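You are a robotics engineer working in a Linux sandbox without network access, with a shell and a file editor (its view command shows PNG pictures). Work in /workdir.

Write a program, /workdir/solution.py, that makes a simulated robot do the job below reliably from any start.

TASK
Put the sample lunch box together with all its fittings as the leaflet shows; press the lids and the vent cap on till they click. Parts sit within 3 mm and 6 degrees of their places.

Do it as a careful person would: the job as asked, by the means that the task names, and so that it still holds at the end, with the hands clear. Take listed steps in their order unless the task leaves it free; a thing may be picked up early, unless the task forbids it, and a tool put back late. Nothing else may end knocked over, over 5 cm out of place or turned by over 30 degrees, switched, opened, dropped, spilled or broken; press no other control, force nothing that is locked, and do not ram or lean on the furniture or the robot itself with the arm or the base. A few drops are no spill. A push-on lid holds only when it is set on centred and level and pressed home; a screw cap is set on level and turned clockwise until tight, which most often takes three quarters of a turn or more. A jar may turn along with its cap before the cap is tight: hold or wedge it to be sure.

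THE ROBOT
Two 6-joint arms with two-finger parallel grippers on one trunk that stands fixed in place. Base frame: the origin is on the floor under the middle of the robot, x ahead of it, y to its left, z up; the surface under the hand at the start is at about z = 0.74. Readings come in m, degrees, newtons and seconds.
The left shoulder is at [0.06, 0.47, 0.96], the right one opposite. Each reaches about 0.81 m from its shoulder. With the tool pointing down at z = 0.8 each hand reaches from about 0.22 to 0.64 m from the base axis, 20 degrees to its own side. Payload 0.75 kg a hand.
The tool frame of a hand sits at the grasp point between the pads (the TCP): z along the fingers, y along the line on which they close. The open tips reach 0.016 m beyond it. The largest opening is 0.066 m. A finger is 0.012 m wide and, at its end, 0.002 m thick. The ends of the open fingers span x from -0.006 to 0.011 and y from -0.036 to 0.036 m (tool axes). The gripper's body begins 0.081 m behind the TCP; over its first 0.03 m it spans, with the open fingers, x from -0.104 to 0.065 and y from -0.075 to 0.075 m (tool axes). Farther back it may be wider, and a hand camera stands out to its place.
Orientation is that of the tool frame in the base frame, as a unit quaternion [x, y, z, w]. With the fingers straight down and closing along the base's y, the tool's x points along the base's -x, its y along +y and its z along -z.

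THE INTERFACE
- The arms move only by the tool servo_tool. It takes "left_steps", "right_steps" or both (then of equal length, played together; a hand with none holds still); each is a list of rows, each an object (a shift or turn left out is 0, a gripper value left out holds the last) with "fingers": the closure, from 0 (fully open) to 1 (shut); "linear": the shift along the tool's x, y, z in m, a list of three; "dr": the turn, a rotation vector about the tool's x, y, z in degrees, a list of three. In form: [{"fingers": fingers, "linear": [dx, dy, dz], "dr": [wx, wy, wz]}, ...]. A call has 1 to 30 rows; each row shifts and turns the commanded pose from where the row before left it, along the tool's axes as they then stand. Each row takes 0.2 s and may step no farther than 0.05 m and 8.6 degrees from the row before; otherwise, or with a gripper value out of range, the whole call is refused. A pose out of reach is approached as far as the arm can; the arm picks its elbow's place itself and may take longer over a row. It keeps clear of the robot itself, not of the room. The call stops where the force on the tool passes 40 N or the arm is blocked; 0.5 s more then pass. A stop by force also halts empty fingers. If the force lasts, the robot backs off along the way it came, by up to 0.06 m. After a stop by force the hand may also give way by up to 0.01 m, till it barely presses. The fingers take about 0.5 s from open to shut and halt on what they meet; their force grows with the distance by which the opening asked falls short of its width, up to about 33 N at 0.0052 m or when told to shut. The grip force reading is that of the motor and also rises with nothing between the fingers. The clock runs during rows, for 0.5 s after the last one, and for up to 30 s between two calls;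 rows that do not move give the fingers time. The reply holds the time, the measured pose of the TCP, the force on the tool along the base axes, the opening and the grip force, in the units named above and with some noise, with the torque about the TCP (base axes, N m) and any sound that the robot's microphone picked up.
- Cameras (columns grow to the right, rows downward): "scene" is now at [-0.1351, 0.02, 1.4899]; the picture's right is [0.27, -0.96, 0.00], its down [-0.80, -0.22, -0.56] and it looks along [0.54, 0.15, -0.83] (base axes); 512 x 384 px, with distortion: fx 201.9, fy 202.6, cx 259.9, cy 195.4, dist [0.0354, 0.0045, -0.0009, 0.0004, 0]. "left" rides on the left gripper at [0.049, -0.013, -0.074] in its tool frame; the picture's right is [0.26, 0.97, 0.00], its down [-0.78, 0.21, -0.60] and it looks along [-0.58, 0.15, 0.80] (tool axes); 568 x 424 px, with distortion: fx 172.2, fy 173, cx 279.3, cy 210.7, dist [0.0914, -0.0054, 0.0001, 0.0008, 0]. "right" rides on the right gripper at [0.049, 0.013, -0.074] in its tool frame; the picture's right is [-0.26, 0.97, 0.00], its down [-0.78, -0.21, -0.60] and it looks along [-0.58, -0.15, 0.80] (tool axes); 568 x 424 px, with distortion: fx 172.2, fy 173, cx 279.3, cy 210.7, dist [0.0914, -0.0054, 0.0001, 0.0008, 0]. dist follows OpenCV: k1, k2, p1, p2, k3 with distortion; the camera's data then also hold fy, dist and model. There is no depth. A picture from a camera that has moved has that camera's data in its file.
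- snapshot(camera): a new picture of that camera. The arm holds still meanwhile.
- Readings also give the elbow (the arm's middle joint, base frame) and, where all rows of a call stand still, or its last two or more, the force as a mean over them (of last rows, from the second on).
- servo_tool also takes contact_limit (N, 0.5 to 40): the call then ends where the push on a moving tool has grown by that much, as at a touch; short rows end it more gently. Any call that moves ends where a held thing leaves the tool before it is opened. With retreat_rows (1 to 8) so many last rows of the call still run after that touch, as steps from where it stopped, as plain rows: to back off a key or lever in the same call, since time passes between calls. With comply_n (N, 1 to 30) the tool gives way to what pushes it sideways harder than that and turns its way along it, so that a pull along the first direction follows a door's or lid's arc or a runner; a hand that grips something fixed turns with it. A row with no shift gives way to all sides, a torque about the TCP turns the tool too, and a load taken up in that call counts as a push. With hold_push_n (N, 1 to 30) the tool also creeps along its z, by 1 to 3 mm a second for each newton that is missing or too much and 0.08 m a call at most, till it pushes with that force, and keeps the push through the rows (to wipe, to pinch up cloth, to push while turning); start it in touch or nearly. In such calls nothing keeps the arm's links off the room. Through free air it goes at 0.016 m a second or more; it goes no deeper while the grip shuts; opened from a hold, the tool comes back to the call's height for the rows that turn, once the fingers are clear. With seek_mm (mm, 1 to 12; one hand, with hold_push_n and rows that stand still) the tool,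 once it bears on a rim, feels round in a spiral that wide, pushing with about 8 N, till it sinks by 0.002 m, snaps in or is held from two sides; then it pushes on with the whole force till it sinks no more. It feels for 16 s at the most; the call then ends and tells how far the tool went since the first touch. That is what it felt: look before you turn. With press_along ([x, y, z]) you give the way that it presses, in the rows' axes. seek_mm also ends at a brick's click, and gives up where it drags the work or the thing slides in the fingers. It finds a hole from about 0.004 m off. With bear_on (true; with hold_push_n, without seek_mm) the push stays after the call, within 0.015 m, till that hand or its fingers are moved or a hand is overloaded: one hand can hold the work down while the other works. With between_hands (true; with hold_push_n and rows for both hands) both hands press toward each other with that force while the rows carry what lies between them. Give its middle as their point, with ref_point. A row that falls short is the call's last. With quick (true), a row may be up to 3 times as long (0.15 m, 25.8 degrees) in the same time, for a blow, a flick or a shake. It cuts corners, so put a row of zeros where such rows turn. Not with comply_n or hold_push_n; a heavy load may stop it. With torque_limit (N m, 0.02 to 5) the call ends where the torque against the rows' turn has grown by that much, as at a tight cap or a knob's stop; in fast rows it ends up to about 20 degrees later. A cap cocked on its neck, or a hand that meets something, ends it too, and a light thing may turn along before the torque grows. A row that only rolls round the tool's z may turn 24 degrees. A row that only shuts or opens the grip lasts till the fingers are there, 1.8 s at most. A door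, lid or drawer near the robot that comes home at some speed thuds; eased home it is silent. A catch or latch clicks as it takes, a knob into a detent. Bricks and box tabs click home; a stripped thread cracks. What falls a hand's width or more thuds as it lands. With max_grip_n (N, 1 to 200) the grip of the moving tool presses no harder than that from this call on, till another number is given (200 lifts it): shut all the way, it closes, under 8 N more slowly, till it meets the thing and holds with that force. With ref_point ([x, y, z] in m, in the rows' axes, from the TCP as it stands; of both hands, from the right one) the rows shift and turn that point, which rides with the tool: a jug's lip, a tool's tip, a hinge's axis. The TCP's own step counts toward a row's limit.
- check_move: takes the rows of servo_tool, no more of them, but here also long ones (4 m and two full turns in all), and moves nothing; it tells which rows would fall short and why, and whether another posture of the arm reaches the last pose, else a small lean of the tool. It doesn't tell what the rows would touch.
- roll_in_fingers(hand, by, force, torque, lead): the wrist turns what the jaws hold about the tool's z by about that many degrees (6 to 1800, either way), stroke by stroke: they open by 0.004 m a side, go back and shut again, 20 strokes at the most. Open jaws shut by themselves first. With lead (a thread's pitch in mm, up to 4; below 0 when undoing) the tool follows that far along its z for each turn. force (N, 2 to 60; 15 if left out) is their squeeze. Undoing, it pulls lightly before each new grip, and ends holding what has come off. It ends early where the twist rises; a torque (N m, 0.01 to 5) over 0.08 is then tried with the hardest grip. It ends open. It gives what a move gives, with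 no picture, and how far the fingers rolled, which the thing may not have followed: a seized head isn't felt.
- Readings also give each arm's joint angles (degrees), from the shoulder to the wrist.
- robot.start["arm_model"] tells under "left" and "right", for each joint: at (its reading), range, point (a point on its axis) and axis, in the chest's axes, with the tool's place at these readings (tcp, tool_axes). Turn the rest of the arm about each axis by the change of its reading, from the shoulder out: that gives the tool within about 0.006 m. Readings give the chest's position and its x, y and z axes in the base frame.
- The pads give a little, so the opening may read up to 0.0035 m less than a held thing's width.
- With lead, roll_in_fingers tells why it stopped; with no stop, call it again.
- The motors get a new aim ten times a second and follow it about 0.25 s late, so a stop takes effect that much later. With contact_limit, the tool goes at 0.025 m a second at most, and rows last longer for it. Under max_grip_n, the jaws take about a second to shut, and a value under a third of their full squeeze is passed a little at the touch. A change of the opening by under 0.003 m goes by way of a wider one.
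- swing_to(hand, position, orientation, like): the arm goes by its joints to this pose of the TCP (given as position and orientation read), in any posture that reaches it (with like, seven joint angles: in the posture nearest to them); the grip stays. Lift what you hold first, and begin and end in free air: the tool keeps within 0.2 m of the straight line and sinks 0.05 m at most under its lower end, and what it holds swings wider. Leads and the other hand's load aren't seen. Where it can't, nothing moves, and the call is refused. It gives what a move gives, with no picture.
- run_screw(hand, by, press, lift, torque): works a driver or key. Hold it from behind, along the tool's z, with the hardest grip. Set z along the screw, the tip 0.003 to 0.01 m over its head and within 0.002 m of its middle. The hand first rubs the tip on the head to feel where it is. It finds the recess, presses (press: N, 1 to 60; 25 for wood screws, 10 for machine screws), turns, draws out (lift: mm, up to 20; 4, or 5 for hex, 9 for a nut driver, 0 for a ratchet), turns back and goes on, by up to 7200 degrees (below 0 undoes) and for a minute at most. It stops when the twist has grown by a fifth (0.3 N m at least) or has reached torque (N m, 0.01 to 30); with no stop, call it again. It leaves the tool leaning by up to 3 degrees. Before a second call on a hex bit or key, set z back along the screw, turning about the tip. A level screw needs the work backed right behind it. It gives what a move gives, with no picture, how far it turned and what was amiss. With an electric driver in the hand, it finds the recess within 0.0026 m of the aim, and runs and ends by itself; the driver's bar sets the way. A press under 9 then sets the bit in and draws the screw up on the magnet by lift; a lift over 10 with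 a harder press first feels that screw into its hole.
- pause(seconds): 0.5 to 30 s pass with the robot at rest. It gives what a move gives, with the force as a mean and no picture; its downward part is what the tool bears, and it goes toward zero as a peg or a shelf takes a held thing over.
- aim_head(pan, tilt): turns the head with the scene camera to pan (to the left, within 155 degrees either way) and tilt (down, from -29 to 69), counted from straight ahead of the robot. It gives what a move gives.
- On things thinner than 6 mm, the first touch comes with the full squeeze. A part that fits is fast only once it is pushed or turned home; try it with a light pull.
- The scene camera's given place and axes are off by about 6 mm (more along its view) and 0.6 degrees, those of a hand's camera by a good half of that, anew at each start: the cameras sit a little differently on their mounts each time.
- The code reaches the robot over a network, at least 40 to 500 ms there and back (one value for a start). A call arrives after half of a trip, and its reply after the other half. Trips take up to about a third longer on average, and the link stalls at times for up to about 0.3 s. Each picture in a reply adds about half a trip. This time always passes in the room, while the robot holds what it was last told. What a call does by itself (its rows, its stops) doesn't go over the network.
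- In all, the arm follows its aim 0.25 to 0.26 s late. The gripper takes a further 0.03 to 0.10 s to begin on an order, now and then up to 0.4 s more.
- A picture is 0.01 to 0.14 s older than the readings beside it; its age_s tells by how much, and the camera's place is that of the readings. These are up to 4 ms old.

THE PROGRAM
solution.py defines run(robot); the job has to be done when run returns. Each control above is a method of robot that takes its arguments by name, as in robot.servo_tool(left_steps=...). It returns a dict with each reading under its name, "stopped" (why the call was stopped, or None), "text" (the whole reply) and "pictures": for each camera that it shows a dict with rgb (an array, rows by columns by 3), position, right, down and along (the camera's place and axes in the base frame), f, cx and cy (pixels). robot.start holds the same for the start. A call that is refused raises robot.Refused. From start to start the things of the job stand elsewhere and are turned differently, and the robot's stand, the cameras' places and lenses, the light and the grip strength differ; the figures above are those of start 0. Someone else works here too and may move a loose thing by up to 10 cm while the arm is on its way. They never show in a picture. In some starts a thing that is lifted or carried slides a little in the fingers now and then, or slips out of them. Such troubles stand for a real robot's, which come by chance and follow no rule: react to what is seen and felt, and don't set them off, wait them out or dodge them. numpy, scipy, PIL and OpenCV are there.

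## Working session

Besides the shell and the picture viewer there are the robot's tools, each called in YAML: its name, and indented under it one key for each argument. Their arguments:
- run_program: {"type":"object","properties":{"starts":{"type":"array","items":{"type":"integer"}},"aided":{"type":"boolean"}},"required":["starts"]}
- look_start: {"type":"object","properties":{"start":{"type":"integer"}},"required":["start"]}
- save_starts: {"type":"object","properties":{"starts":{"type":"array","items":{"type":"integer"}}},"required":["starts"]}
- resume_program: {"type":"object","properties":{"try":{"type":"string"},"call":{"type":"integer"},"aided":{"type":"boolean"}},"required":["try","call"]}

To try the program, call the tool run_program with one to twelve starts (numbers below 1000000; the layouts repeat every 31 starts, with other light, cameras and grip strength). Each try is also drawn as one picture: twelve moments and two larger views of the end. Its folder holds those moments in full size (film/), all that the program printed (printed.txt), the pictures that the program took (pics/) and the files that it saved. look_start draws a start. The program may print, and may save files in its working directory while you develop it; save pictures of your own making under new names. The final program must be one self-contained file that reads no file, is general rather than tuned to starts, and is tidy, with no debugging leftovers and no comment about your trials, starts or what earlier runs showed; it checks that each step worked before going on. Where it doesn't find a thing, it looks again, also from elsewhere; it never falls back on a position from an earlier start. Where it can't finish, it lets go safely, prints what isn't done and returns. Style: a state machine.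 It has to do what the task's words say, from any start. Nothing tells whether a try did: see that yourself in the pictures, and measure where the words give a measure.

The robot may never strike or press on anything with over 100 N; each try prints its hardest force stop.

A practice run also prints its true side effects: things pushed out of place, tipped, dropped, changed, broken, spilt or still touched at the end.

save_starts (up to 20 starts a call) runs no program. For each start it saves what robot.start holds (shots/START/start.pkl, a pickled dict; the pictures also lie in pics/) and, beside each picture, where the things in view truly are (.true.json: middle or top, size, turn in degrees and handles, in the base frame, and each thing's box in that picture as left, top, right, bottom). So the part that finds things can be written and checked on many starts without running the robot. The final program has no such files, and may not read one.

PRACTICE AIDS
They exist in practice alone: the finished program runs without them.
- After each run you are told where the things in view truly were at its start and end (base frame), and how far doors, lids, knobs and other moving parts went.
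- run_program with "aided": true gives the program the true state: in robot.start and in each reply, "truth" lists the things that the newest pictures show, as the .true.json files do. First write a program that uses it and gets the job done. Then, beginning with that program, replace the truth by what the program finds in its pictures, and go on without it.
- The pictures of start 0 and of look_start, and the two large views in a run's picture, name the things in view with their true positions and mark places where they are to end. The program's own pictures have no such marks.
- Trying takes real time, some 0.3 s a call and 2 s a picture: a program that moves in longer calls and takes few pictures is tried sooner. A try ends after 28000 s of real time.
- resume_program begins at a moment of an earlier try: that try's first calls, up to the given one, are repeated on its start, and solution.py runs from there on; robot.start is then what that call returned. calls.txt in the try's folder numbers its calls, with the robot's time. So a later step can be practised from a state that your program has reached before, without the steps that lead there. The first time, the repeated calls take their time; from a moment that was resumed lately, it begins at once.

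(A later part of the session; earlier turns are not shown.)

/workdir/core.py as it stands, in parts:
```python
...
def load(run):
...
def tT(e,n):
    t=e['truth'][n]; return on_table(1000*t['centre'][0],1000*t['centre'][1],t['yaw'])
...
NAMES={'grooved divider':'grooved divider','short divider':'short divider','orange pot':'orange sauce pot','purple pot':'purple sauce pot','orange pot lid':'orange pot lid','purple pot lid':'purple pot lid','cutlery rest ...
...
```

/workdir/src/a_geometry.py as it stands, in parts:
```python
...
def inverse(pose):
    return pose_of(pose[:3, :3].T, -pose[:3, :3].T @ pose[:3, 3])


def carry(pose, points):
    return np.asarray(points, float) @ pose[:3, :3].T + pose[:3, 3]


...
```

```bash
cd /workdir && cat sm.sh lg.sh ft.sh ck.py fd.py; ls; ls runs 2>/dev/null | tail -14
```

```text
#!/bin/bash
# summary of runs
for d in /workdir/runs/$1_*; do echo "== $(basename $d)"; /workdir/lg.sh $(basename $d) | grep "RECOV\|RESULT\|MISS\| off [^b]\|Error\|File\|TEXT\|cpu" | grep -v "heard: snap" | python3 -c "
import sys,re
NOM={'grooved divider':(5.5,0,21.5),'short divider':(-42.6,0,21.5),'orange pot':(51,-29,18),'purple pot':(51,29,18),'orange pot lid':(51,-29,30),'purple pot lid':(51,29,30),'cutlery rest':(0,0,44),'spoon':(0,-13.6,49.5),'fork':(0,13.6,49.5),'box lid':(0,0,72.6),'vent cap':(0,0,89)}
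ok=[];n=0
for l in sys.stdin:
    m=re.search(r'RESULT (.*) (True|False) tries (\d+) \[(.*?)\] (\S+) (\S+)',l)
    if m:
        d=sum((float(a)-b)**2 for a,b in zip(m[4].split(),NOM[m[1]]))**.5
        ok.append('%.1f'%d+('x'+m[3])*(m[3]!='1'))
        if d<2.3 and float(m[6])<3: continue
    n+=1
    if n<${2:-9}: print(l.rstrip()[:170])
print('  ',' '.join(ok))
"; done
#!/bin/bash
grep -v "joints allow" runs/$1/out.txt | sed 's/  */ /g; s/\[ /[/g; s/ \]/]/g; s/array//g; s/np.float64//g'
#!/bin/bash
# ft.sh run from to
/workdir/lg.sh $1 | awk -v a=$2 -v b=$3 '$1>=a && $1<=b' | grep -v "CHOOSE\|APPROACH\|PLAN\|SEARCH" | cut -c1-140
# cutlery checks: seen against true, in the box's frame
from core import *
D={}
for f in sorted(glob.glob(f'runs/{sys.argv[1]}*/log.pkl')):
    for i,e in enumerate(pickle.load(open(f,'rb'))['log']):
        F=e['fits']
        if e['tag']=='check' and len(F)>1 and F[1]['name'] in('spoon','fork'):
            n=F[1]['name']; B=inverse(F[0]['pose']); T=inverse(tT(e,NAMES['box'])); tr=lambda n:carry(T,1000*np.array(e['truth'][NAMES[n]]['centre']))[:2]
            s=carry(B@F[-1]['pose'],(.7,0,0))[:2]; D.setdefault(n,[]).append(s-tr(n))
            if norm(s-tr(n))>1.4: print(f[5:17],i,n,'seen',s,'true',tr(n),'rest',(B@F[1]['poses']['cutlery rest'])[:2,3],tr('cutlery rest'),'%.2f %.2f'%(F[0]['support'],F[-1]['support']),F[0]['count'])
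np.set_printoptions(precision=2)
for n,d in D.items(): print(n,len(d),np.mean(d,0),np.std(d,0))
# fd.py run...: offline relocate on the first search after each drop/slip
from core import *
import os,re,io,zlib,multiprocessing as mp
def job_at(r,t,kind=None):
    D=pickle.load(open(f'runs/{r}/log.pkl','rb')); j=Job(types.SimpleNamespace(start=D['start'])); s=[s for s in D['snaps'] if s[1]<=t and kind in(None,s[2])][-1]
    O=[j.robot,j.bench,j.hands,*j.arms,*j.bench.things,Hold,Route,*Way]
    class U(pickle.Unpickler):
        def persistent_load(s,i): return O[i]
    a,b,c,l,d,tr=U(io.BytesIO(zlib.decompress(s[3]))).load(); j.__dict__.update(a); j.bench.__dict__.update(b)
    for x,y in [*zip(j.arms,c),*zip([a.linkage for a in j.arms],l),*zip(j.bench.things,d)]: x.__dict__.update(y)
    for t,u in zip(j.bench.things,Bench().things):
        if t is not j.bench.lid: t.lies=u.lies
    return j,s[1]
def cases(prefix):
    for f in sorted(glob.glob(f'runs/{prefix}*/out.txt')):
        r=f.split('/')[1]; on=False
        for l in open(f):
            on|=bool(re.search(r'DROP |left the tool|DRAG',l))
            m=re.search(r'find#(\d+) ([a-z ]+) \[',l)
            if m and on: yield r,m[2],int(m[1]); on=False
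def ripples(b,t,V): return [[int(100*x) for x in end_ripples(t,p,V)] for p in (t.pose,t.flipped(t.pose,X))]
def one(c):
    r,n,i=c; L=load(r); j,t0=job_at(r,L[i]['t']-.01,L[i]['tag']); E=[e for e in L[:i+1] if e['t']>t0][-8:]; t=next(t for t in j.bench.things if t.name==n); tr=L[i]['truth'][NAMES[n]]
    V=[vw(e) for e in E]; F=Finder(j.bench,V,t.middle if t.placed else Z,50 if L[i]['tag']=='inspect' else 170 if len(E)<8 else np.inf); t1=time.time(); S=F.find([t],True); c=1000*np.array(tr['centre'])
    o='%s #%d %s t%d %s '%(r[1:3]+r[9:],i,n,tr['tilt'],np.array([int(100*s.merit) for s in S][:10 if n in('spoon','fork') else 4]))
    if t.placed:
        o+='tilt %.0f e%s'%(angle_between(t.pose[:3,2],Z),t.middle-c)
        if t.round and 'ripples' in globals(): o+=str(ripples(j.bench,t,V))
    ims=[zoom(v,c,3*t.shape.radius+20,(190,170),[(t.shape,t.pose)] if t.placed else []) for v in V[-2:]]
    cv2.putText(ims[0],'%s #%d'%(r[-2:],i),(3,12),0,.4,(0,255,0))
    return o+' %.0fs'%(time.time()-t1),ims if not t.placed or abs(abs(t.pose[2,2])-abs(np.cos(np.radians(tr['tilt']))))>.1 else []
if __name__=='__main__':
    cv2.setNumThreads(1); I=[]
    with mp.Pool(2) as p:
        for o,ims in p.imap(one,[c for a in sys.argv[1:] for c in cases(a) if re.search(os.environ.get('N',''),c[1])]): print(re.sub(' +',' ',o)); I+=ims
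    if I: tile(I,8)
ba.py
ba2.py
bundle.py
bx.py
cal.py
ck.py
cols.py
core.py
det.py
dr.sh
e.py
exp
fd.py
fitarm.py
fitbox.py
fitbox2.py
fitfing.py
fitfing2.py
fitshape.py
fric.py
ft.sh
geo.py
leaf.py
lf.py
lg.sh
lint.py
lr.py
mk.sh
mont.py
ms.py
ms2.py
off.py
old
pics
q.py
refit.py
reg.py
rs.py
runs
shots
show.py
sl.py
sl2.py
sm.sh
solution.py
src
st.py
st2.py
st3.py
st4.py
st5.py
start0
sub.py
t.py
t2.py
t3.py
t4.py
t5.py
t6.py
tab.py
tp.py
up.py
v
zd.py
zs.py
028_start90
028_start91
029_start102
029_start107
029_start111
029_start112
029_start113
029_start115
029_start117
029_start119
029_start120
029_start121
029_start122
029_start97
```

```bash
cd /workdir && ./ft.sh 029_start112 780 1100 | grep -v "calib" | head -120; echo ------; ./ft.sh 029_start122 560 760 | head -80
```

```text
784 fit#106 spoon 0.78 139 d [0.2 0.8 0.3 -0. 0.1 0.1] err [4.5 1.1 0.9] tilt 0
784 PICK
786 line dz -54 miss [-0.3 0.1 0.7] w 42.1
786 fit#107 spoon 0.81 148 d [0. 0.1 0.4 0.1 0.2 0.2] err [4.5 1.3 1.1] tilt 0
787 grip 22.00 -> 22.10 0.00
789 line dz -16 miss [0.7 -1. 0.9] w 22.1
791 grip 0.00 -> 11.70 33.40
793 line dz 70 miss [0.3 -0. -0.4] w 11.7
793 fit#108 spoon tight 0.84 95 d [-0.1 0.1 0.3 0. 0.3 0.] err [4.3 1.5 0.9] tilt 1
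793 fit#108 spoon loose 0.84 94 d [-0.2 0.1 0.6 0.3 0.2 0.] err [4.3 1.5 1.2] tilt 1
793 BRING
798 fit#109 spoon tight 0.84 96 d [-0.1 0.1 0.3 0.1 0.4 0.1] err [4.6 2.6 0.7] tilt 2
798 fit#109 spoon loose 0.83 96 d [-0.2 0.1 0.7 0.4 0.2 0.1] err [4.5 2.6 1.1] tilt 2
798 fit#109 box 0.93 198 d [-0.5 -0.5 -0.2 0.2 0. 0.1] err [3.9 3. 0.4] tilt 0
800 line dz -53 miss [0.9 -0.5 -0.] w 11.7
800 LOWER
802 line dz -1 miss [0.1 0.2 1.7] w 11.7
802 fit#110 spoon tight 0.72 94 d [-0.1 -0. 0.5 0.1 0.4 0.] err [4.8 2.8 0.3] tilt 1
802 fit#110 spoon loose 0.76 93 d [-0.2 0. 1.7 1.5 0.4 0.2] err [4.7 2.8 1.6] tilt 1
802 fit#110 box 0.83 176 d [0.3 -0.2 -0.2 0.1 -0. -0.1] err [4.2 2.9 0.2] tilt 0
804 line dz -10 miss [0.4 -0.2 0.] w 11.7
806 line dz -9 miss [0.9 -0.5 2.4] w 11.7
807 line dz -0 miss [0.1 -0.3 0.4] w 11.7
807 RELEASE
809 grip 22.00 -> 21.90 0.00
811 line dz 70 miss [1. 0.1 0.] w 21.9
811 CHECK
812 grip 66.00 -> 65.50 0.20
818 fit#111 box 0.85 307 d [0.2 0. -0.2 0.1 0.1 0.3] err [4.4 2.9 0.] tilt 0
818 fit#111 spoon 0.62 157 d [1.6 0.1 0.6 0. 0. -0.3] err [4.9 2.8 0.7] tilt 0
818 RESULT spoon False tries 1 [-0.2 -12. 49.] 0.00 0 [43. 56.]
818 NUDGE
818 route DIRECT left 39.50 open 22 at [-50. 0. 11.9] tilt 0.17
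826 line dz -54 miss [-0.5 -0.2 0.5] w 41.6
826 fit#112 spoon 0.76 144 d [-1. -0.5 0.3 0. 0.1 0.4] err [4. 2.3 1.] tilt 0
827 grip 22.00 -> 21.60 0.00
829 line dz -17 miss [1.7 -0.4 2.2] w 21.6
831 line dz -2 miss [0.1 -0. -0.1] w 21.6
832 grip 0.00 -> 12.00 33.30
834 line dz 2 miss [0.3 0.3 1.2] w 12.0
835 line dz -5 miss [-0. -0.2 1.3] w 11.7
835 RELEASE
837 grip 22.00 -> 21.90 0.00
840 line dz 70 miss [-0.8 0.8 -0.4] w 21.9
840 CHECK
841 grip 66.00 -> 65.80 0.10
846 fit#113 box 0.85 300 d [-0.1 -0.3 -0.2 0.1 0.1 -0.] err [4.4 2.6 -0.1] tilt 0
846 fit#113 spoon 0.55 162 d [1.2 0. 0.6 0. -0.1 -0.5] err [5.4 3.5 0.5] tilt 0
846 RESULT spoon True tries 1 [0.8 -13. 49.] 0.00 0 [43. 56.]
846 route DIRECT left 20.61 open 22 at [-20. 0. 12.3] tilt 4.94
860 fit#114 fork 0.89 127 d [-1.3 -0.5 -0.1 -0. -0.1 -0.] err [3.2 1.2 0.6] tilt 0
860 PICK
862 line dz -52 miss [0.2 1.5 -0.5] w 41.6
862 fit#115 fork 0.88 122 d [0.4 -0.4 -0.1 -0. 0.1 0.1] err [3.6 0.8 0.5] tilt 0
864 grip 22.00 -> 21.60 0.00
865 line dz -15 miss [1.2 -0.3 1.4] w 21.6
867 grip 0.00 -> 11.70 33.00
870 line dz 70 miss [-1. 1.3 -0.7] w 11.7
870 fit#116 fork tight 0.77 90 d [-0.1 0.5 0. -0.1 0.1 -0.] err [4.1 0.1 -0.2] tilt 0
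870 fit#116 fork loose 0.77 90 d [-0.1 0.5 0. -0.1 0.1 -0.] err [4.1 0.1 -0.2] tilt 0
870 BRING
874 fit#117 fork tight 0.74 91 d [0.4 0.6 -0.6 -0.3 -0.1 0.4] err [4.7 1.9 1.7] tilt 2
874 fit#117 fork loose 0.79 96 d [0.1 0.6 -2.3 0.9 -0.2 0.2] err [4.4 2. 0.1] tilt 2
874 fit#117 box 0.89 166 d [-0.4 -0.1 0.6 0.1 0.1 -0.1] err [4. 2.5 0.5] tilt 0
877 TEXT stopped in row 8 (left hand): the held thing left the tool; the commanded pose is now the measured one
877 RECOVER !! the left arm was halted
879 grip 22.00 -> 22.10 0.10
892 find#119 fork [107. 106. 105. 102.] err [3.4 1.6 -0.8] up [0. 0.3 0.9] tilt 117
892 INSPECT
931 find#122 fork [107. 104. 103. 100.] err [4.6 2.3 -2.2] up [-0. -1. -0.2] tilt 117
931 route RELAY left 161.32 open 17 at [-50. -2.5 6.6] tilt 8.86 [348.8 -32.6]
968 fit#123 fork 0.64 124 d [0.1 -0.3 3.7 0.9 5.8 -0.2] err [4.7 2. 1.5] tilt 117
968 PICK
971 line dz -42 miss [0.1 0.3 0.7] w 42.8
971 fit#124 fork 0.66 147 d [0.4 -0.1 -0.9 -1. 4.4 0.] err [5.1 1.9 0.6] tilt 117
972 grip 17.00 -> 16.80 0.00
974 line dz -24 miss [-0.8 1. -0.1] w 16.8
976 grip 0.00 -> 0.00 25.50
976 RECOVER !! the fork is not where it was
978 grip 17.00 -> 17.00 0.20
980 line dz 24 miss [0.3 0. 0.4] w 17.0
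990 find#126 fork [136. 130. 125. 124.] err [4.5 2.1 0.1] up [0. -0. 1.] tilt 180
990 route DIRECT left 45.61 open 16 at [-20. 0. 12.3] tilt 4.91
1008 fit#127 fork 0.84 123 d [-1.2 0.1 0. -0. -0. -0.9] err [3.3 2.2 -0.3] tilt 180
1008 PICK
1010 line dz -53 miss [1.2 1.6 0.7] w 42.1
1010 fit#128 fork 0.80 115 d [0.1 0.4 -0.5 -0.2 0. 0.3] err [3.4 2.6 -0.8] tilt 180
1011 grip 16.00 -> 16.10 0.00
1013 line dz -17 miss [0.5 -0.2 -0.1] w 16.1
1015 grip 0.00 -> 11.70 32.90
1017 line dz 70 miss [-0.9 -0.8 -2.] w 11.7
1017 fit#129 fork tight 0.68 89 d [-0.3 -0.8 0.4 0.5 0.3 -0.5] err [3.6 1.2 -1.3] tilt 180
1017 fit#129 fork loose 0.69 89 d [0. -1.2 1.7 0.1 0.1 -0.4] err [3.9 0.8 -0.] tilt 180
1017 BRING
1020 fit#130 fork tight 0.63 89 d [-0.4 -0.8 0.3 0.7 0.2 -0.5] err [3.7 1.5 -0.7] tilt 179
1020 fit#130 fork loose 0.63 89 d [-0.1 -1.2 1.6 0.2 0.2 -0.3] err [4. 1.1 0.6] tilt 179
1020 fit#130 box 0.90 157 d [-1.4 -0.5 0.2 -0. -0. 0.7] err [4.6 2.1 0.7] tilt 0
1023 line dz -53 miss [0.2 1.8 0.7] w 11.7
1023 LOWER
1024 line dz -2 miss [-0. -1.3 1.3] w 11.7
1024 fit#131 fork tight 0.61 90 d [-0.6 0.4 0.7 0.1 0.1 -0.4] err [3.7 2.8 -0.4] tilt 178
1024 fit#131 fork loose 0.65 90 d [-0.2 -1.3 2.4 -0.1 0.1 -0.2] err [4.1 1.1 1.3] tilt 178
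1024 fit#131 box 0.77 149 d [0.2 -0.2 -0.1 0.2 -0. -0.2] err [4.7 1.8 0.6] tilt 0
1026 line dz -9 miss [-0.3 0.2 -0.1] w 11.7
1028 line dz -8 miss [-0.3 0.6 0.6] w 11.7
1029 line dz 0 miss [0.5 -0.1 -0.1] w 11.7
1029 RELEASE
1032 grip 16.00 -> 15.90 0.10
1034 line dz 70 miss [-0.1 -0.5 0.1] w 15.9
1034 CHECK
1035 grip 66.00 -> 66.00 0.00
1047 fit#132 box 0.79 309 d [0.7 0.9 -0.2 0. 0.3 -0.1] err [5.4 2.7 0.4] tilt 0
1047 fit#132 fork 0.60 149 d [1.2 -2.9 0.3 0. -0. 0.8] err [5.7 2.1 0.6] tilt 180
1047 RESULT fork False tries 1 [2.3 15. 49.] 1.00 180 [43. 56.]
1047 NUDGE
1047 route DIRECT left 20.50 open 22 at [-20. 0. 11.9] tilt 0.23
1054 line dz -57 miss [0.9 0.9 -1.1] w 42.1
1054 fit#133 fork 0.72 155 d [-0.8 1. 0.5 -0. 0.1 -0.3] err [4.9 3.1 1.1] tilt 180
1056 grip 22.00 -> 22.10 0.10
1058 line dz -15 miss [-0.6 0. 0.3] w 22.1
------
560 grip 0.00 -> 55.00 31.60
562 line dz 70 miss [-0.1 0.5 -1.7] w 55.0
562 fit#79 cutlery rest tight 0.89 330 d [-1.3 -0.9 0.1 -0.2 0.5 0.2] err [0.8 -4. -0.1] tilt 0
562 fit#79 cutlery rest loose 0.89 331 d [-1.3 -0.9 0.1 -0.1 0.5 0.3] err [0.8 -4. -0.1] tilt 0
562 BRING
573 fit#80 cutlery rest tight 0.89 329 d [0.1 1.7 0.2 0.3 -0.2 0.2] err [-1.6 -3.4 0.2] tilt 0
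573 fit#80 cutlery rest loose 0.90 329 d [0.1 1.8 0.2 0.3 -0.2 0.3] err [-1.6 -3.4 0.2] tilt 0
573 fit#80 box 0.88 175 d [-0.7 -0.6 0.4 0. 0.1 -0.1] err [-1.4 -2.3 1.] tilt 0
576 line dz -35 miss [-0.3 0.3 -0.6] w 55.0
576 LOWER
577 line dz -0 miss [-0.2 -0.7 -0.7] w 55.0
577 fit#81 cutlery rest tight 0.90 326 d [0.1 1.7 0.2 0.3 -0.2 0.2] err [-1.5 -3. -0.3] tilt 1
577 fit#81 cutlery rest loose 0.91 325 d [0.1 1.8 0.2 0.3 -0.2 0.2] err [-1.5 -2.9 -0.2] tilt 1
577 fit#81 box 0.80 186 d [0. -0.1 0.2 0.1 -0.1 0.1] err [-1.3 -2.3 0.8] tilt 0
579 line dz -7 miss [0. 2.9 -2.5] w 55.0
581 line dz -7 miss [-0.2 -0.8 1.] w 55.0
582 line dz -18 miss [0.2 -0.9 1.8] w 55.0
584 line dz 0 miss [0.1 -0.4 -0.2] w 55.0
584 RELEASE
586 grip 66.00 -> 65.90 0.20
588 line dz 70 miss [0.9 -0.8 -0.2] w 65.9
588 CHECK
589 grip 66.00 -> 65.90 0.10
589 fit#82 box 0.82 333 d [1.5 -1.5 -0.5 -0.1 0. -0.] err [-1.8 -2.8 0.3] tilt 0
589 fit#82 cutlery rest 0.98 361 d [-0.2 0.5 -0.1 0.1 0. 0.1] err [-2. -3.2 0.6] tilt 0
589 RESULT cutlery rest True tries 1 [-1. 0. 43.] -180.00 0 [39. 48.]
589 route DIRECT left 20.94 open 22 at [-20. 0. 12.6] tilt 10.08
593 fit#83 spoon 0.88 151 d [0.9 -0.9 0.3 -0.1 -0.1 -0.] err [-2.3 -2.1 1.] tilt 0
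593 PICK
595 line dz -54 miss [-0.9 -0. 0.7] w 41.9
595 fit#84 spoon 0.94 147 d [-0.2 -0.1 -0. -0.1 0.1 0.1] err [-2.5 -2.2 0.6] tilt 0
596 grip 22.00 -> 22.10 0.00
598 line dz -17 miss [-0.1 0.1 0.4] w 22.1
600 grip 0.00 -> 11.80 32.10
602 line dz 70 miss [-0.4 0.8 -2.4] w 11.8
602 fit#85 spoon tight 0.82 109 d [-0. 0.1 0. 0.2 -0.1 0.1] err [-2.1 -2. 0.] tilt 0
602 fit#85 spoon loose 0.81 110 d [-0.1 0.1 -0.1 0.5 -0.1 0.] err [-2.1 -2.1 -0.] tilt 0
602 BRING
606 fit#86 spoon tight 0.83 104 d [-0.1 0.1 0.2 0.1 -0. 0.1] err [-1.9 -3.9 -0.5] tilt 0
606 fit#86 spoon loose 0.83 104 d [-0.1 0.1 0.2 0.2 -0. 0.1] err [-1.9 -3.9 -0.4] tilt 0
606 fit#86 box 0.96 186 d [0. 0. 0.3 0. -0. 0.] err [-1.8 -2.8 0.6] tilt 0
608 line dz -53 miss [0.7 -0.4 0.9] w 11.8
608 LOWER
610 line dz -2 miss [-0.9 0.5 -1.3] w 11.8
610 fit#87 spoon tight 0.64 106 d [-0.2 0.2 -0.3 0.5 0.1 0.1] err [-2.5 -4.4 -0.4] tilt 0
610 fit#87 spoon loose 0.64 107 d [-0.2 0.1 -0.5 0.8 0.2 0.] err [-2.5 -4.4 -0.6] tilt 0
610 fit#87 box 0.75 173 d [-0.3 -1.2 0.3 0.3 -0. 0.3] err [-2. -4. 0.9] tilt 0
612 line dz -6 miss [-0.9 0.8 -2.4] w 11.8
613 line dz -6 miss [-0.8 0.5 0.7] w 11.8
614 line dz -0 miss [1.2 -0.7 0.1] w 11.8
615 line dz 0 miss [0.7 -0.3 0.] w 11.8
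617 line dz 0 miss [0.3 -0.3 0.] w 11.8
617 RELEASE
619 grip 22.00 -> 21.80 0.10
621 line dz 70 miss [0.7 -0.3 2.1] w 21.8
621 CHECK
623 grip 66.00 -> 65.90 0.00
626 fit#88 box 0.87 310 d [-0. 1.4 -0.2 -0. 0.1 -0.3] err [-2.1 -2.6 0.7] tilt 0
626 fit#88 spoon 0.78 160 d [2.1 -3. 0.2 0. 0.1 0.4] err [-1.7 -3.1 0.9] tilt 0
626 RESULT spoon False tries 1 [2. -12. 49.] 0.00 0 [43. 56.]
626 NUDGE
626 route DIRECT left 20.80 open 22 at [-20. 0. 12.3] tilt 4.94
632 line dz -52 miss [-0.3 0.4 -0.] w 41.9
632 fit#89 spoon 0.89 137 d [-0.1 -0.1 -0. 0. 0.2 -0.] err [-1.8 -3.2 0.8] tilt 0
633 grip 22.00 -> 22.10 0.00
635 line dz -14 miss [0.2 -1.6 0.4] w 22.1
637 grip 0.00 -> 11.80 32.00
638 line dz 3 miss [0.2 0.3 -0.5] w 11.8
639 line dz -4 miss [-0.1 0.1 0.9] w 11.8
639 RELEASE
641 grip 22.00 -> 21.80 0.00
643 line dz 70 miss [0.3 1.1 -0.4] w 21.8
643 CHECK
644 grip 66.00 -> 65.60 0.10
648 fit#90 box 0.88 311 d [-0.2 -0.2 -0.1 -0.1 0.1 0.] err [-2.3 -2.8 0.6] tilt 0
648 fit#90 spoon 0.72 153 d [0.7 0.2 0.2 0. 0. 0.2] err [-2.2 -3. 0.8] tilt 0
648 RESULT spoon True tries 1 [-1. -13. 49.] 0.00 0 [43. 56.]
648 route DIRECT left 18.89 open 22 at [-5. 0. 10.7] tilt 25.05
654 fit#91 fork 0.90 126 d [0.8 -0.2 0.4 0. 0.2 0.3] err [-1.7 -2.4 1.1] tilt 0
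654 PICK
```

```bash
cd /workdir && cat core.py exp/log.py; ls runs/029_start112 runs/029_start112/film; tail -5 runs/029_start112/printed.txt
```

```text
import glob,pickle
for f in sorted(glob.glob('/workdir/src/[a-y]_*.py')): exec(compile(open(f).read(),f,'exec'))
np.set_printoptions(precision=1,suppress=True,linewidth=170)
def camT(p):
    u,_,v=np.linalg.svd(np.array([p['right'],p['down'],p['along']],float).T); return pose_of(u@v,1000*np.array(p['position']))
def truthT(e,name):
    t=[t for t in e['truth'] if t['name']==name]
    return on_table(1000*t[0]['centre'][0],1000*t[0]['centre'][1],t[0]['yaw']) if t else None
def draw(view,items,scale=2,crop=None):
    im=view.rgb[...,::-1]*np.array([.92,1,1.04]); im=np.clip(255*(im/1.55)**0.8,0,255).astype(np.uint8)
    im=cv2.resize(im,None,fx=scale,fy=scale,interpolation=cv2.INTER_CUBIC); allp=[]
    for it in items:
        pts,px,n,k=Matcher(view,it[0],it[2] if len(it)>2 else ()).visible(it[1]); allp.append(px)
        for u,kk in zip((px+.5)*scale-.5,k): cv2.circle(im,tuple(np.round(u*16).astype(int)),14,[(0,0,255),(255,0,0),(0,255,255),(255,0,255),(0,255,0)][kk],-1,cv2.LINE_AA,4)
    if crop:
        px=np.concatenate(allp) if allp else np.zeros((0,2)); c=(px.min(0)+px.max(0))/2*scale if len(px) else view.size*scale/2
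        im=cv2.getRectSubPix(im,crop,(float(int(c[0])),float(int(c[1]))))
    return im
def tile(ims,c,f='/workdir/v/a.png'):
    ims=list(ims)
    while len(ims)%c: ims.append(ims[0]*0)
    cv2.imwrite(f,np.vstack([np.hstack(ims[i:i+c]) for i in range(0,len(ims),c)]))
import types,sys,time
def load(run):
    D=pickle.load(open(glob.glob(f'/workdir/runs/{run}/log.pkl')[0],'rb')); r=types.SimpleNamespace(start=D['start']); arms={}
    for h,c in D['cal'].items():
        a=arms[h]=Arm(r,h); a.offsets,a.mount,a.tint=c[:3]
        if len(c)>3: a.flange=c[3]
    for e in D['log']:
        e['arm']=arms.get(e['h'])
        if e['pic']['rgb'].ndim<3: e['pic']['rgb']=cv2.imdecode(e['pic']['rgb'],1)
    return D['log']
def vw(e):
    if 'view' not in e: e['view']=e['arm'].view_of(e['pic'],e['opening'])
    return e['view']
def tT(e,n):
    t=e['truth'][n]; return on_table(1000*t['centre'][0],1000*t['centre'][1],t['yaw'])
def tone(rgb,gain=1): return np.clip(255*(np.clip(gain*rgb[...,::-1]*np.array([.92,1,1.04]),0,9)/1.55)**0.8,0,255).astype(np.uint8)
def zoom(v,c,mm,size,items=(),xdir=None,gain=1):
    eye=v.pose[:3,3]; z=unit(c-eye)
    x=unit(np.cross(z,Z)) if xdir is None else unit(xdir-z*(xdir@z))
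    y=np.cross(z,x)
    if y[2]>0: x,y=-x,-y
    s=mm/size[0]; u,w=np.meshgrid((np.arange(size[0])-size[0]/2)*s,(np.arange(size[1])-size[1]/2)*s)
    im=np.ascontiguousarray(tone(sample(v.rgb,v.pixels(c+u[...,None]*x+w[...,None]*y),cv2.INTER_CUBIC),gain))
    for it in items:
        pts,px,n,k=Matcher(v,it[0],it[2] if len(it)>2 else ()).visible(it[1]); P=carry(it[1],pts)-eye; P=P/(P@z)[:,None]*norm(c-eye)
        for p,kk in zip(P,k): cv2.circle(im,(int(16*(p@x/s+size[0]/2)),int(16*(p@y/s+size[1]/2))),12,[(0,0,255),(255,0,0),(0,255,255),(255,0,255),(0,255,0)][kk],-1,cv2.LINE_AA,4)
    return im
import json
NAMES={'grooved divider':'grooved divider','short divider':'short divider','orange pot':'orange sauce pot','purple pot':'purple sauce pot','orange pot lid':'orange pot lid','purple pot lid':'purple pot lid','cutlery rest':'cutlery rest','spoon':'thick spoon','fork':'thick fork','box lid':'lunch box lid','vent cap':'vent cap','box':'sample lunch box','divider holder':'divider holder','numeral holder':'numeral holder'}
def shot_truth(s):
    d={}
    for f in glob.glob(f'/workdir/shots/{s}/pics/*.true.json'):
        j=json.load(open(f))
        for t in (j if isinstance(j,list) else j.get('things',j.get('truth'))): d[t['name']]=t
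    return d
NAMES['numeral rack']='numeral holder'
def NS(r): return 6 if r<'022' else 8
TH={t.name:t for t in Bench().things}

for _s in State:
    if _s is State.END: continue
    def _mk(name):
        @wrapm(Job,name)
        def _(old,j):
            SNAPS.append((G.calls,G.t,name,freeze(j))); G.tag=name; P(name.upper(),*([j.part.name] if j.part and name in('plan','search') else []),*(['!!',j.trouble] if name=='recover' else []))
            try: r=old(j)
            except Trouble:
                if name=='check': result(j)
                raise
            if name=='plan': P('  route',j.route.way.name,j.arm.side,float(j.route.cost),'open',j.route.hold.opening,'at',carry(j.route.hold.pose,TIP),'tilt',float(angle_between((j.part.pose@j.route.hold.pose)[:3,2],-Z)),*([j.route.spot[:2,3]] if j.route.spot is not None else []))
            if name=='calibrate':
                for a in j.arms: P('  cal',a.side,a.offsets,a.flange[:3,3])
                for t in j.bench.things:
                    tr=G.truth.get(NAMES.get(t.name,t.name))
                    if not t.placed: P('  !! MISSING',t.name)
                    elif tr and (norm(t.middle-1000*np.array(tr['centre']))>10 or t is j.bench.box): P('  off',t.name,t.middle-1000*np.array(tr['centre']),float(wrap(heading(t.pose[:3,0])-tr['yaw'])))
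            if name=='check': result(j)
            return r
    _mk(_s.name.lower())
def result(j):
    if G.truth: P('RESULT',j.part.name,j.part.fitted,'tries',j.tries,*rel(j.part.name))
@wrapm(Arm,'push')
def _(old,a,f):
    z=a.pose[:3,3]; old(a,f); P('    push',f,a.pose[:3,3]-z,a.clicks)
@wrapm(Finder,'find')
def _(old,f,things,*a):
    r=old(f,things,*a)
    if len(things)==1:
        t=things[0]; tr=G.truth.get(NAMES.get(t.name,t.name))
        P('  find#%d'%(len(LOG)-1),t.name,np.array(sorted([100*s.merit for s in r])[::-1][:4]).round(),*(['err',t.middle-1000*np.array(tr['centre']),'up',t.pose[2,:3],'tilt',tr['tilt']] if tr and t.placed else []))
    return r
import io,zlib,base64
def _objs(j): return [j.robot,j.bench,j.hands,*j.arms,*j.bench.things,Hold,Route,*Way]
def freeze(j):
    O=_objs(j)
    class Pk(pickle.Pickler):
        def persistent_id(s,o): return next((i for i,x in enumerate(O) if x is o),None)
    b=io.BytesIO(); Pk(b).dump(({**j.__dict__,'trouble':None},j.bench.__dict__,[{k:v for k,v in a.__dict__.items() if k!='linkage'} for a in j.arms],[a.linkage.__dict__ for a in j.arms],[{k:getattr(t,k) for k in('carrier','local','fitted','lies')} for t in j.bench.things],G.truth)); return zlib.compress(b.getvalue())
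def thaw(j,data):
    O=_objs(j)
    class U(pickle.Unpickler):
        def persistent_load(s,i): return O[i]
    a,b,c,l,d,G.truth=U(io.BytesIO(zlib.decompress(data))).load(); j.__dict__.update(a); j.bench.__dict__.update(b)
    for x,y in [*zip(j.arms,c),*zip([a.linkage for a in j.arms],l),*zip(j.bench.things,d)]: x.__dict__.update(y)
RESUME=None
def run(robot):
    robot=Rec(robot); t0=time.process_time()
    if RESUME:
        robot.start,(G.calls,G.t,name,data)=pickle.loads(base64.b64decode(RESUME)); j=Job(robot); thaw(j,data)
        def first(): del j.calibrate; return State[name.upper()]
        j.calibrate=first
    else: j=Job(robot)
    try: j.run()
    except Exception: P(traceback.format_exc()); print('CRASH')
    P('cpu',time.process_time()-t0)
    save(robot,j.arms)
runs/029_start112:
calls.txt
film
film.png
log.pkl
out.txt
pics
printed.txt
solution.py

runs/029_start112/film:
00_0s.png
01_56s.png
02_80s.png
03_122s.png
04_224s.png
05_285s.png
06_398s.png
07_491s.png
08_674s.png
09_923s.png
10_1024s.png
11_1169s.png
The lunch box is put together.
```

```bash
cd /workdir && cat > e.py <<'E'
from core import *
L=pickle.load(open('runs/029_start112/log.pkl','rb'))['log']
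for i,e in enumerate(L):
    if i>=110:
        T=inverse(tT(e,NAMES['box'])); tr=lambda n:carry(T,1000*np.array(e['truth'][NAMES[n]]['centre']))
        print(i,int(e['t']),e['tag'],tr('spoon'),tr('fork'),tr('cutlery rest'),e['truth'][NAMES['fork']]['tilt'])
E
python3 e.py; ./ft.sh 029_start112 1056 1200 | head -50; cat src/j_bench.py
```

```text
110 801 lower [ -0.2 -13.   66. ] [ -32.8 -104.4    6. ] [ 0.  0. 43.] 0
111 817 check [ -0.2 -12.   49. ] [ -32.8 -104.4    6. ] [-1.  0. 43.] 0
112 825 plan [ -0.2 -12.   49. ] [ -32.8 -104.4    6. ] [-1.  0. 43.] 0
113 846 check [  0.8 -13.   49. ] [ -32.8 -104.4    6. ] [-1.  0. 43.] 0
114 859 approach [  0.8 -13.   49. ] [ -32.8 -104.4    6. ] [-1.  0. 43.] 0
115 862 pick [  0.8 -13.   49. ] [ -32.8 -104.4    6. ] [-1.  0. 43.] 0
116 869 pick [  0.8 -13.   49. ] [ -33.8 -105.4   76. ] [-1.  0. 43.] 0
117 873 bring [  0.8 -13.   49. ] [  1.2  13.  116. ] [-1.  0. 43.] 2
118 885 search [  0.8 -13.   49. ] [-2.7 17.  52. ] [-1.  0. 43.] 117
119 891 search [  0.8 -13.   49. ] [-2.7 17.  52. ] [-1.  0. 43.] 117
120 918 inspect [  0.8 -13.   49. ] [-2.7 17.  52. ] [-1.  0. 43.] 117
121 924 inspect [  0.8 -13.   49. ] [-2.7 17.  52. ] [-1.  0. 43.] 117
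122 931 inspect [  0.8 -13.   49. ] [-2.7 17.  52. ] [-1.  0. 43.] 117
123 968 approach [  0.8 -13.   49. ] [-2.7 17.  52. ] [-1.  0. 43.] 117
124 970 pick [  0.8 -13.   49. ] [-2.7 17.  52. ] [-1.  0. 43.] 117
125 984 search [  0.8 -10.   49. ] [-1.7 17.  49. ] [ 0.  0. 43.] 180
126 989 search [  0.8 -10.   49. ] [-1.7 17.  49. ] [ 0.  0. 43.] 180
127 1007 approach [  0.8 -10.   49. ] [-1.7 17.  49. ] [ 0.  0. 43.] 180
128 1009 pick [  0.8 -10.   49. ] [-1.7 17.  49. ] [ 0.  0. 43.] 180
129 1017 pick [  0.8 -11.   49. ] [ -0.7  16.  118. ] [ 0.  0. 43.] 180
130 1020 bring [  0.8 -11.   49. ] [ -0.7  16.  119. ] [ 0.  0. 43.] 179
131 1024 lower [  0.8 -11.   49. ] [ 2.2 14.  67. ] [ 0.  0. 43.] 178
132 1047 check [  0.8 -10.   49. ] [ 2.3 15.  49. ] [ 0.  0. 43.] 180
133 1054 plan [  0.8 -10.   49. ] [ 2.3 15.  49. ] [ 0.  0. 43.] 180
134 1072 check [  0.8 -10.   49. ] [-0.7 15.  49. ] [ 0.  0. 43.] 180
135 1079 approach [  0.8 -10.   49. ] [-0.7 15.  49. ] [ 0.  0. 43.] 180
136 1083 approach [  0.8 -10.   49. ] [-0.7 15.  49. ] [ 0.  0. 43.] 180
137 1085 pick [  0.8 -10.   49. ] [-0.7 15.  49. ] [ 0.  0. 43.] 180
138 1093 pick [  0.8 -10.   49. ] [-0.7 15.  49. ] [ 0.  0. 43.] 180
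139 1097 bring [  0.8 -10.   49. ] [-0.7 15.  49. ] [ 0.  0. 43.] 180
140 1102 lower [  0.8 -10.   49. ] [-0.7 15.  49. ] [ 0.  0. 43.] 180
141 1107 lower [  1. -11.  49.] [ 0. 14. 49.] [ 0. -1. 43.] 180
142 1112 lower [  1. -10.  49.] [-1. 15. 49.] [ 0.  0. 43.] 180
143 1128 check [  1. -10.  49.] [-1. 15. 49.] [ 0.  0. 43.] 180
144 1131 approach [  1. -10.  49.] [-1. 15. 49.] [ 0.  0. 43.] 180
145 1133 pick [  1. -10.  49.] [-1. 15. 49.] [ 0.  0. 43.] 180
146 1141 pick [  1. -10.  49.] [-1. 15. 49.] [ 0.  0. 43.] 180
147 1147 bring [  1. -10.  49.] [-1. 15. 49.] [ 0.  0. 43.] 180
148 1151 lower [  1. -10.  49.] [-1. 15. 49.] [ 0.  0. 43.] 180
149 1163 check [  0. -10.  49.] [-1. 15. 49.] [-1.  0. 43.] 180
1056 grip 22.00 -> 22.10 0.10
1058 line dz -15 miss [-0.6 0. 0.3] w 22.1
1060 grip 0.00 -> 11.70 33.50
1061 line dz 3 miss [0.5 0.2 -0.6] w 11.7
1062 line dz -3 miss [0.2 -0. 1.1] w 11.7
1062 RELEASE
1064 grip 22.00 -> 21.90 0.20
1066 line dz 70 miss [-0.8 0.2 -2.5] w 21.9
1066 CHECK
1068 grip 66.00 -> 65.80 0.10
1072 fit#134 box 0.79 304 d [0.1 -0.2 -0. 0. 0.3 0.] err [5.5 2.5 0.4] tilt 0
1072 fit#134 fork 0.56 152 d [1.3 0.1 0.4 0.1 -0. 0.4] err [5.8 1.8 0.7] tilt 180
1072 RESULT fork True tries 1 [-0.7 15. 49.] 0.00 180 [43. 56.]
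1072 route DIRECT left 3.84 open 51 at [0. 0. 19.1] tilt 24.82
1080 fit#135 box 0.70 235 d [-0.7 0.8 -0.6 0.2 0. 0.1] err [4.8 3.3 -0.2] tilt 0
1083 fit#136 box lid 0.85 228 d [1.6 2.8 -0.4 0.1 0. 0.8] err [4.2 4.6 0.5] tilt 0
1083 PICK
1085 line dz -37 miss [-1.6 0.7 -1.4] w 65.8
1085 fit#137 box lid 0.73 206 d [-0.3 -0.1 0.2 0.1 0.1 0.1] err [3.9 4.5 1.] tilt 0
1087 grip 51.00 -> 50.60 0.10
1089 line dz -28 miss [-1.1 0.2 -0.7] w 50.6
1092 grip 0.00 -> 40.70 32.50
1094 line dz 70 miss [-2.6 0.8 -2.8] w 40.7
1094 fit#138 box lid tight 0.71 142 d [0.5 -0.1 0.6 -0.1 -0.3 0.1] err [4. 3.9 0.7] tilt 0
1094 fit#138 box lid loose 0.73 141 d [0.2 -0. 0.6 -0.2 -0.4 0.] err [3.7 4. 0.8] tilt 0
1094 BRING
1098 fit#139 box lid tight 0.75 142 d [0.3 -0.1 0.6 -0.1 -0.3 0.1] err [3.9 2.7 1.6] tilt 0
1098 fit#139 box lid loose 0.75 143 d [0.1 0. 0.6 -0.2 -0.4 0.] err [3.7 2.8 1.6] tilt 0
1101 line dz -51 miss [0.6 -0.8 1.1] w 40.7
1101 LOWER
1102 line dz -2 miss [-0.7 0.2 -0.8] w 40.7
1102 fit#140 box lid tight 0.81 142 d [0.2 -0.1 0.6 -0.1 -0.2 0.1] err [4.2 3.6 1.1] tilt 1
1102 fit#140 box lid loose 0.81 144 d [0. 0. 0.6 -0.2 -0.3 0.1] err [4. 3.6 1.1] tilt 1
1105 line dz -7 miss [-1. -0.4 -0.5] w 40.7
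1106 line dz -10 miss [3.5 -2.4 7.2] w 40.5
1106 LOWER
1108 line dz 11 miss [0.8 -0.5 -1.4] w 40.5
1108 fit#141 box lid tight 0.63 142 d [0.1 -0.1 0.4 0.2 1.3 0.] err [3.7 2.8 0.1] tilt 3
1108 fit#141 box lid loose 0.64 142 d [0. -0. 0.5 0.2 1.4 -0.] err [3.6 2.8 0.2] tilt 3
1110 line dz -6 miss [1.2 -0.9 2.5] w 40.5
1111 line dz -13 miss [1.8 -1. 6.8] w 40.5
1111 LOWER
1113 line dz 12 miss [0.2 -1.1 0.7] w 40.5
1113 fit#142 box lid tight 0.80 140 d [-0.4 0.1 0.7 0.5 2.9 -0.3] err [3.6 3.7 0.7] tilt 2
1113 fit#142 box lid loose 0.81 139 d [-0.6 0.1 0.7 0.5 3. -0.3] err [3.5 3.7 0.7] tilt 2
1115 line dz -9 miss [-0.5 0. 0.4] w 40.5
1117 line dz -11 miss [0.9 -0.6 4.2] w 40.5
1117 PRESS
1120 push 15 [-0.2 0.1 0.1] 0
1122 TEXT heard: snap


# ---------------------------------------------------------------- the bench

TRUNK = Shape("black", [block((100, 178), (-520, 580), (0, 115))])
LEAFLETS = Shape("white", [block((start, 300), (-520, 580), (0, top))
                           for start, top in ((0, 60), (45, 120), (90, 255))])
SLOT_FLOOR = 5
CELL = 2.0
GRID = np.stack(np.meshgrid(np.arange(130, 830, CELL), np.arange(-480, 600, CELL), TABLE, indexing="ij"), -1)[:, :, 0]


def cells_of(points):
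    cells = np.clip((points - GRID[0, 0])[..., :2] // CELL, 0, np.array(GRID.shape[:2]) - 1).astype(int)
    return cells[..., 0], cells[..., 1]


class Bench:
    """What is known of the things on the table."""

    def __init__(self):
        self.box, self.holder, self.rack = Thing("box", box_shape()), divider_holder(), numeral_rack()
        self.parts = fittings(self.box)
        self.things = [self.box, self.holder, self.rack, *self.parts]
        self.grooved, self.lid = self.parts[0], self.parts[-2]
        self.landmark = self.box
        self.area, self.back, self.bare = GRID[..., 0] > 180, 720.0, None

    def known(self, *but):
        return [thing for thing in self.things if thing.placed and thing not in but]

    def resting(self, *but):
        return [thing for thing in self.known(*but) if not isinstance(thing.carrier, Arm)]

    def room(self, *but):
        standing = [(thing.bulk, thing.pose) for thing in self.resting(*but)]
        return Room(standing + [(TRUNK, on_table(0, 0)), (LEAFLETS, on_table(self.back, 0))])

    def floor(self, thing, lie):
        """For each cell, how high the broad surface is on which a thing would lie; plates stand in slots."""
        heights = Room([(other.shape, other.pose) for other in self.resting(thing)]).heights(GRID)[..., 0]
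        heights = cv2.morphologyEx(heights.copy(), cv2.MORPH_OPEN, np.ones((23, 23), np.uint8))
        return np.minimum(heights, SLOT_FLOOR) if thing.plate and upright(lie) else heights

    def matcher(self, view, thing):
        return Matcher(view, thing.shape, [(other.shape, other.pose) for other in self.known(thing)])

    def fit(self, view, thing, doubt):
        guess = thing.pose
        if thing.carrier is None:
            guess = thing.levelled(guess, TABLE + self.floor(thing, guess)[cells_of(thing.middle)])
        pivot = thing.carrier.pose @ shift(*TIP) if isinstance(thing.carrier, Arm) else shift(*thing.middle)
        frame = adjoint(inverse(guess) @ pivot)
        return self.matcher(view, thing).fit(guess, frame @ spread(*doubt) @ frame.T)

    def refit(self, view, thing, doubt):
        """Corrects a thing's pose by a picture; False if the picture doesn't show it there."""
        fit = self.fit(view, thing, doubt)
        if fit.support < 0.42 or fit.count < 12:
            return False
        thing.pose = fit.pose
        return True

    def require(self, view, thing, doubt):
        if not self.refit(view, thing, doubt):
            raise Lost(thing)

    def close(self):
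        """From now on the box is seen by its lid."""
        lid = self.landmark = self.lid
        lid.ride(None, lid.pose)
        lid.lies = [lid.seat]
        self.box.ride(lid, lid.pose @ inverse(lid.seat))
```

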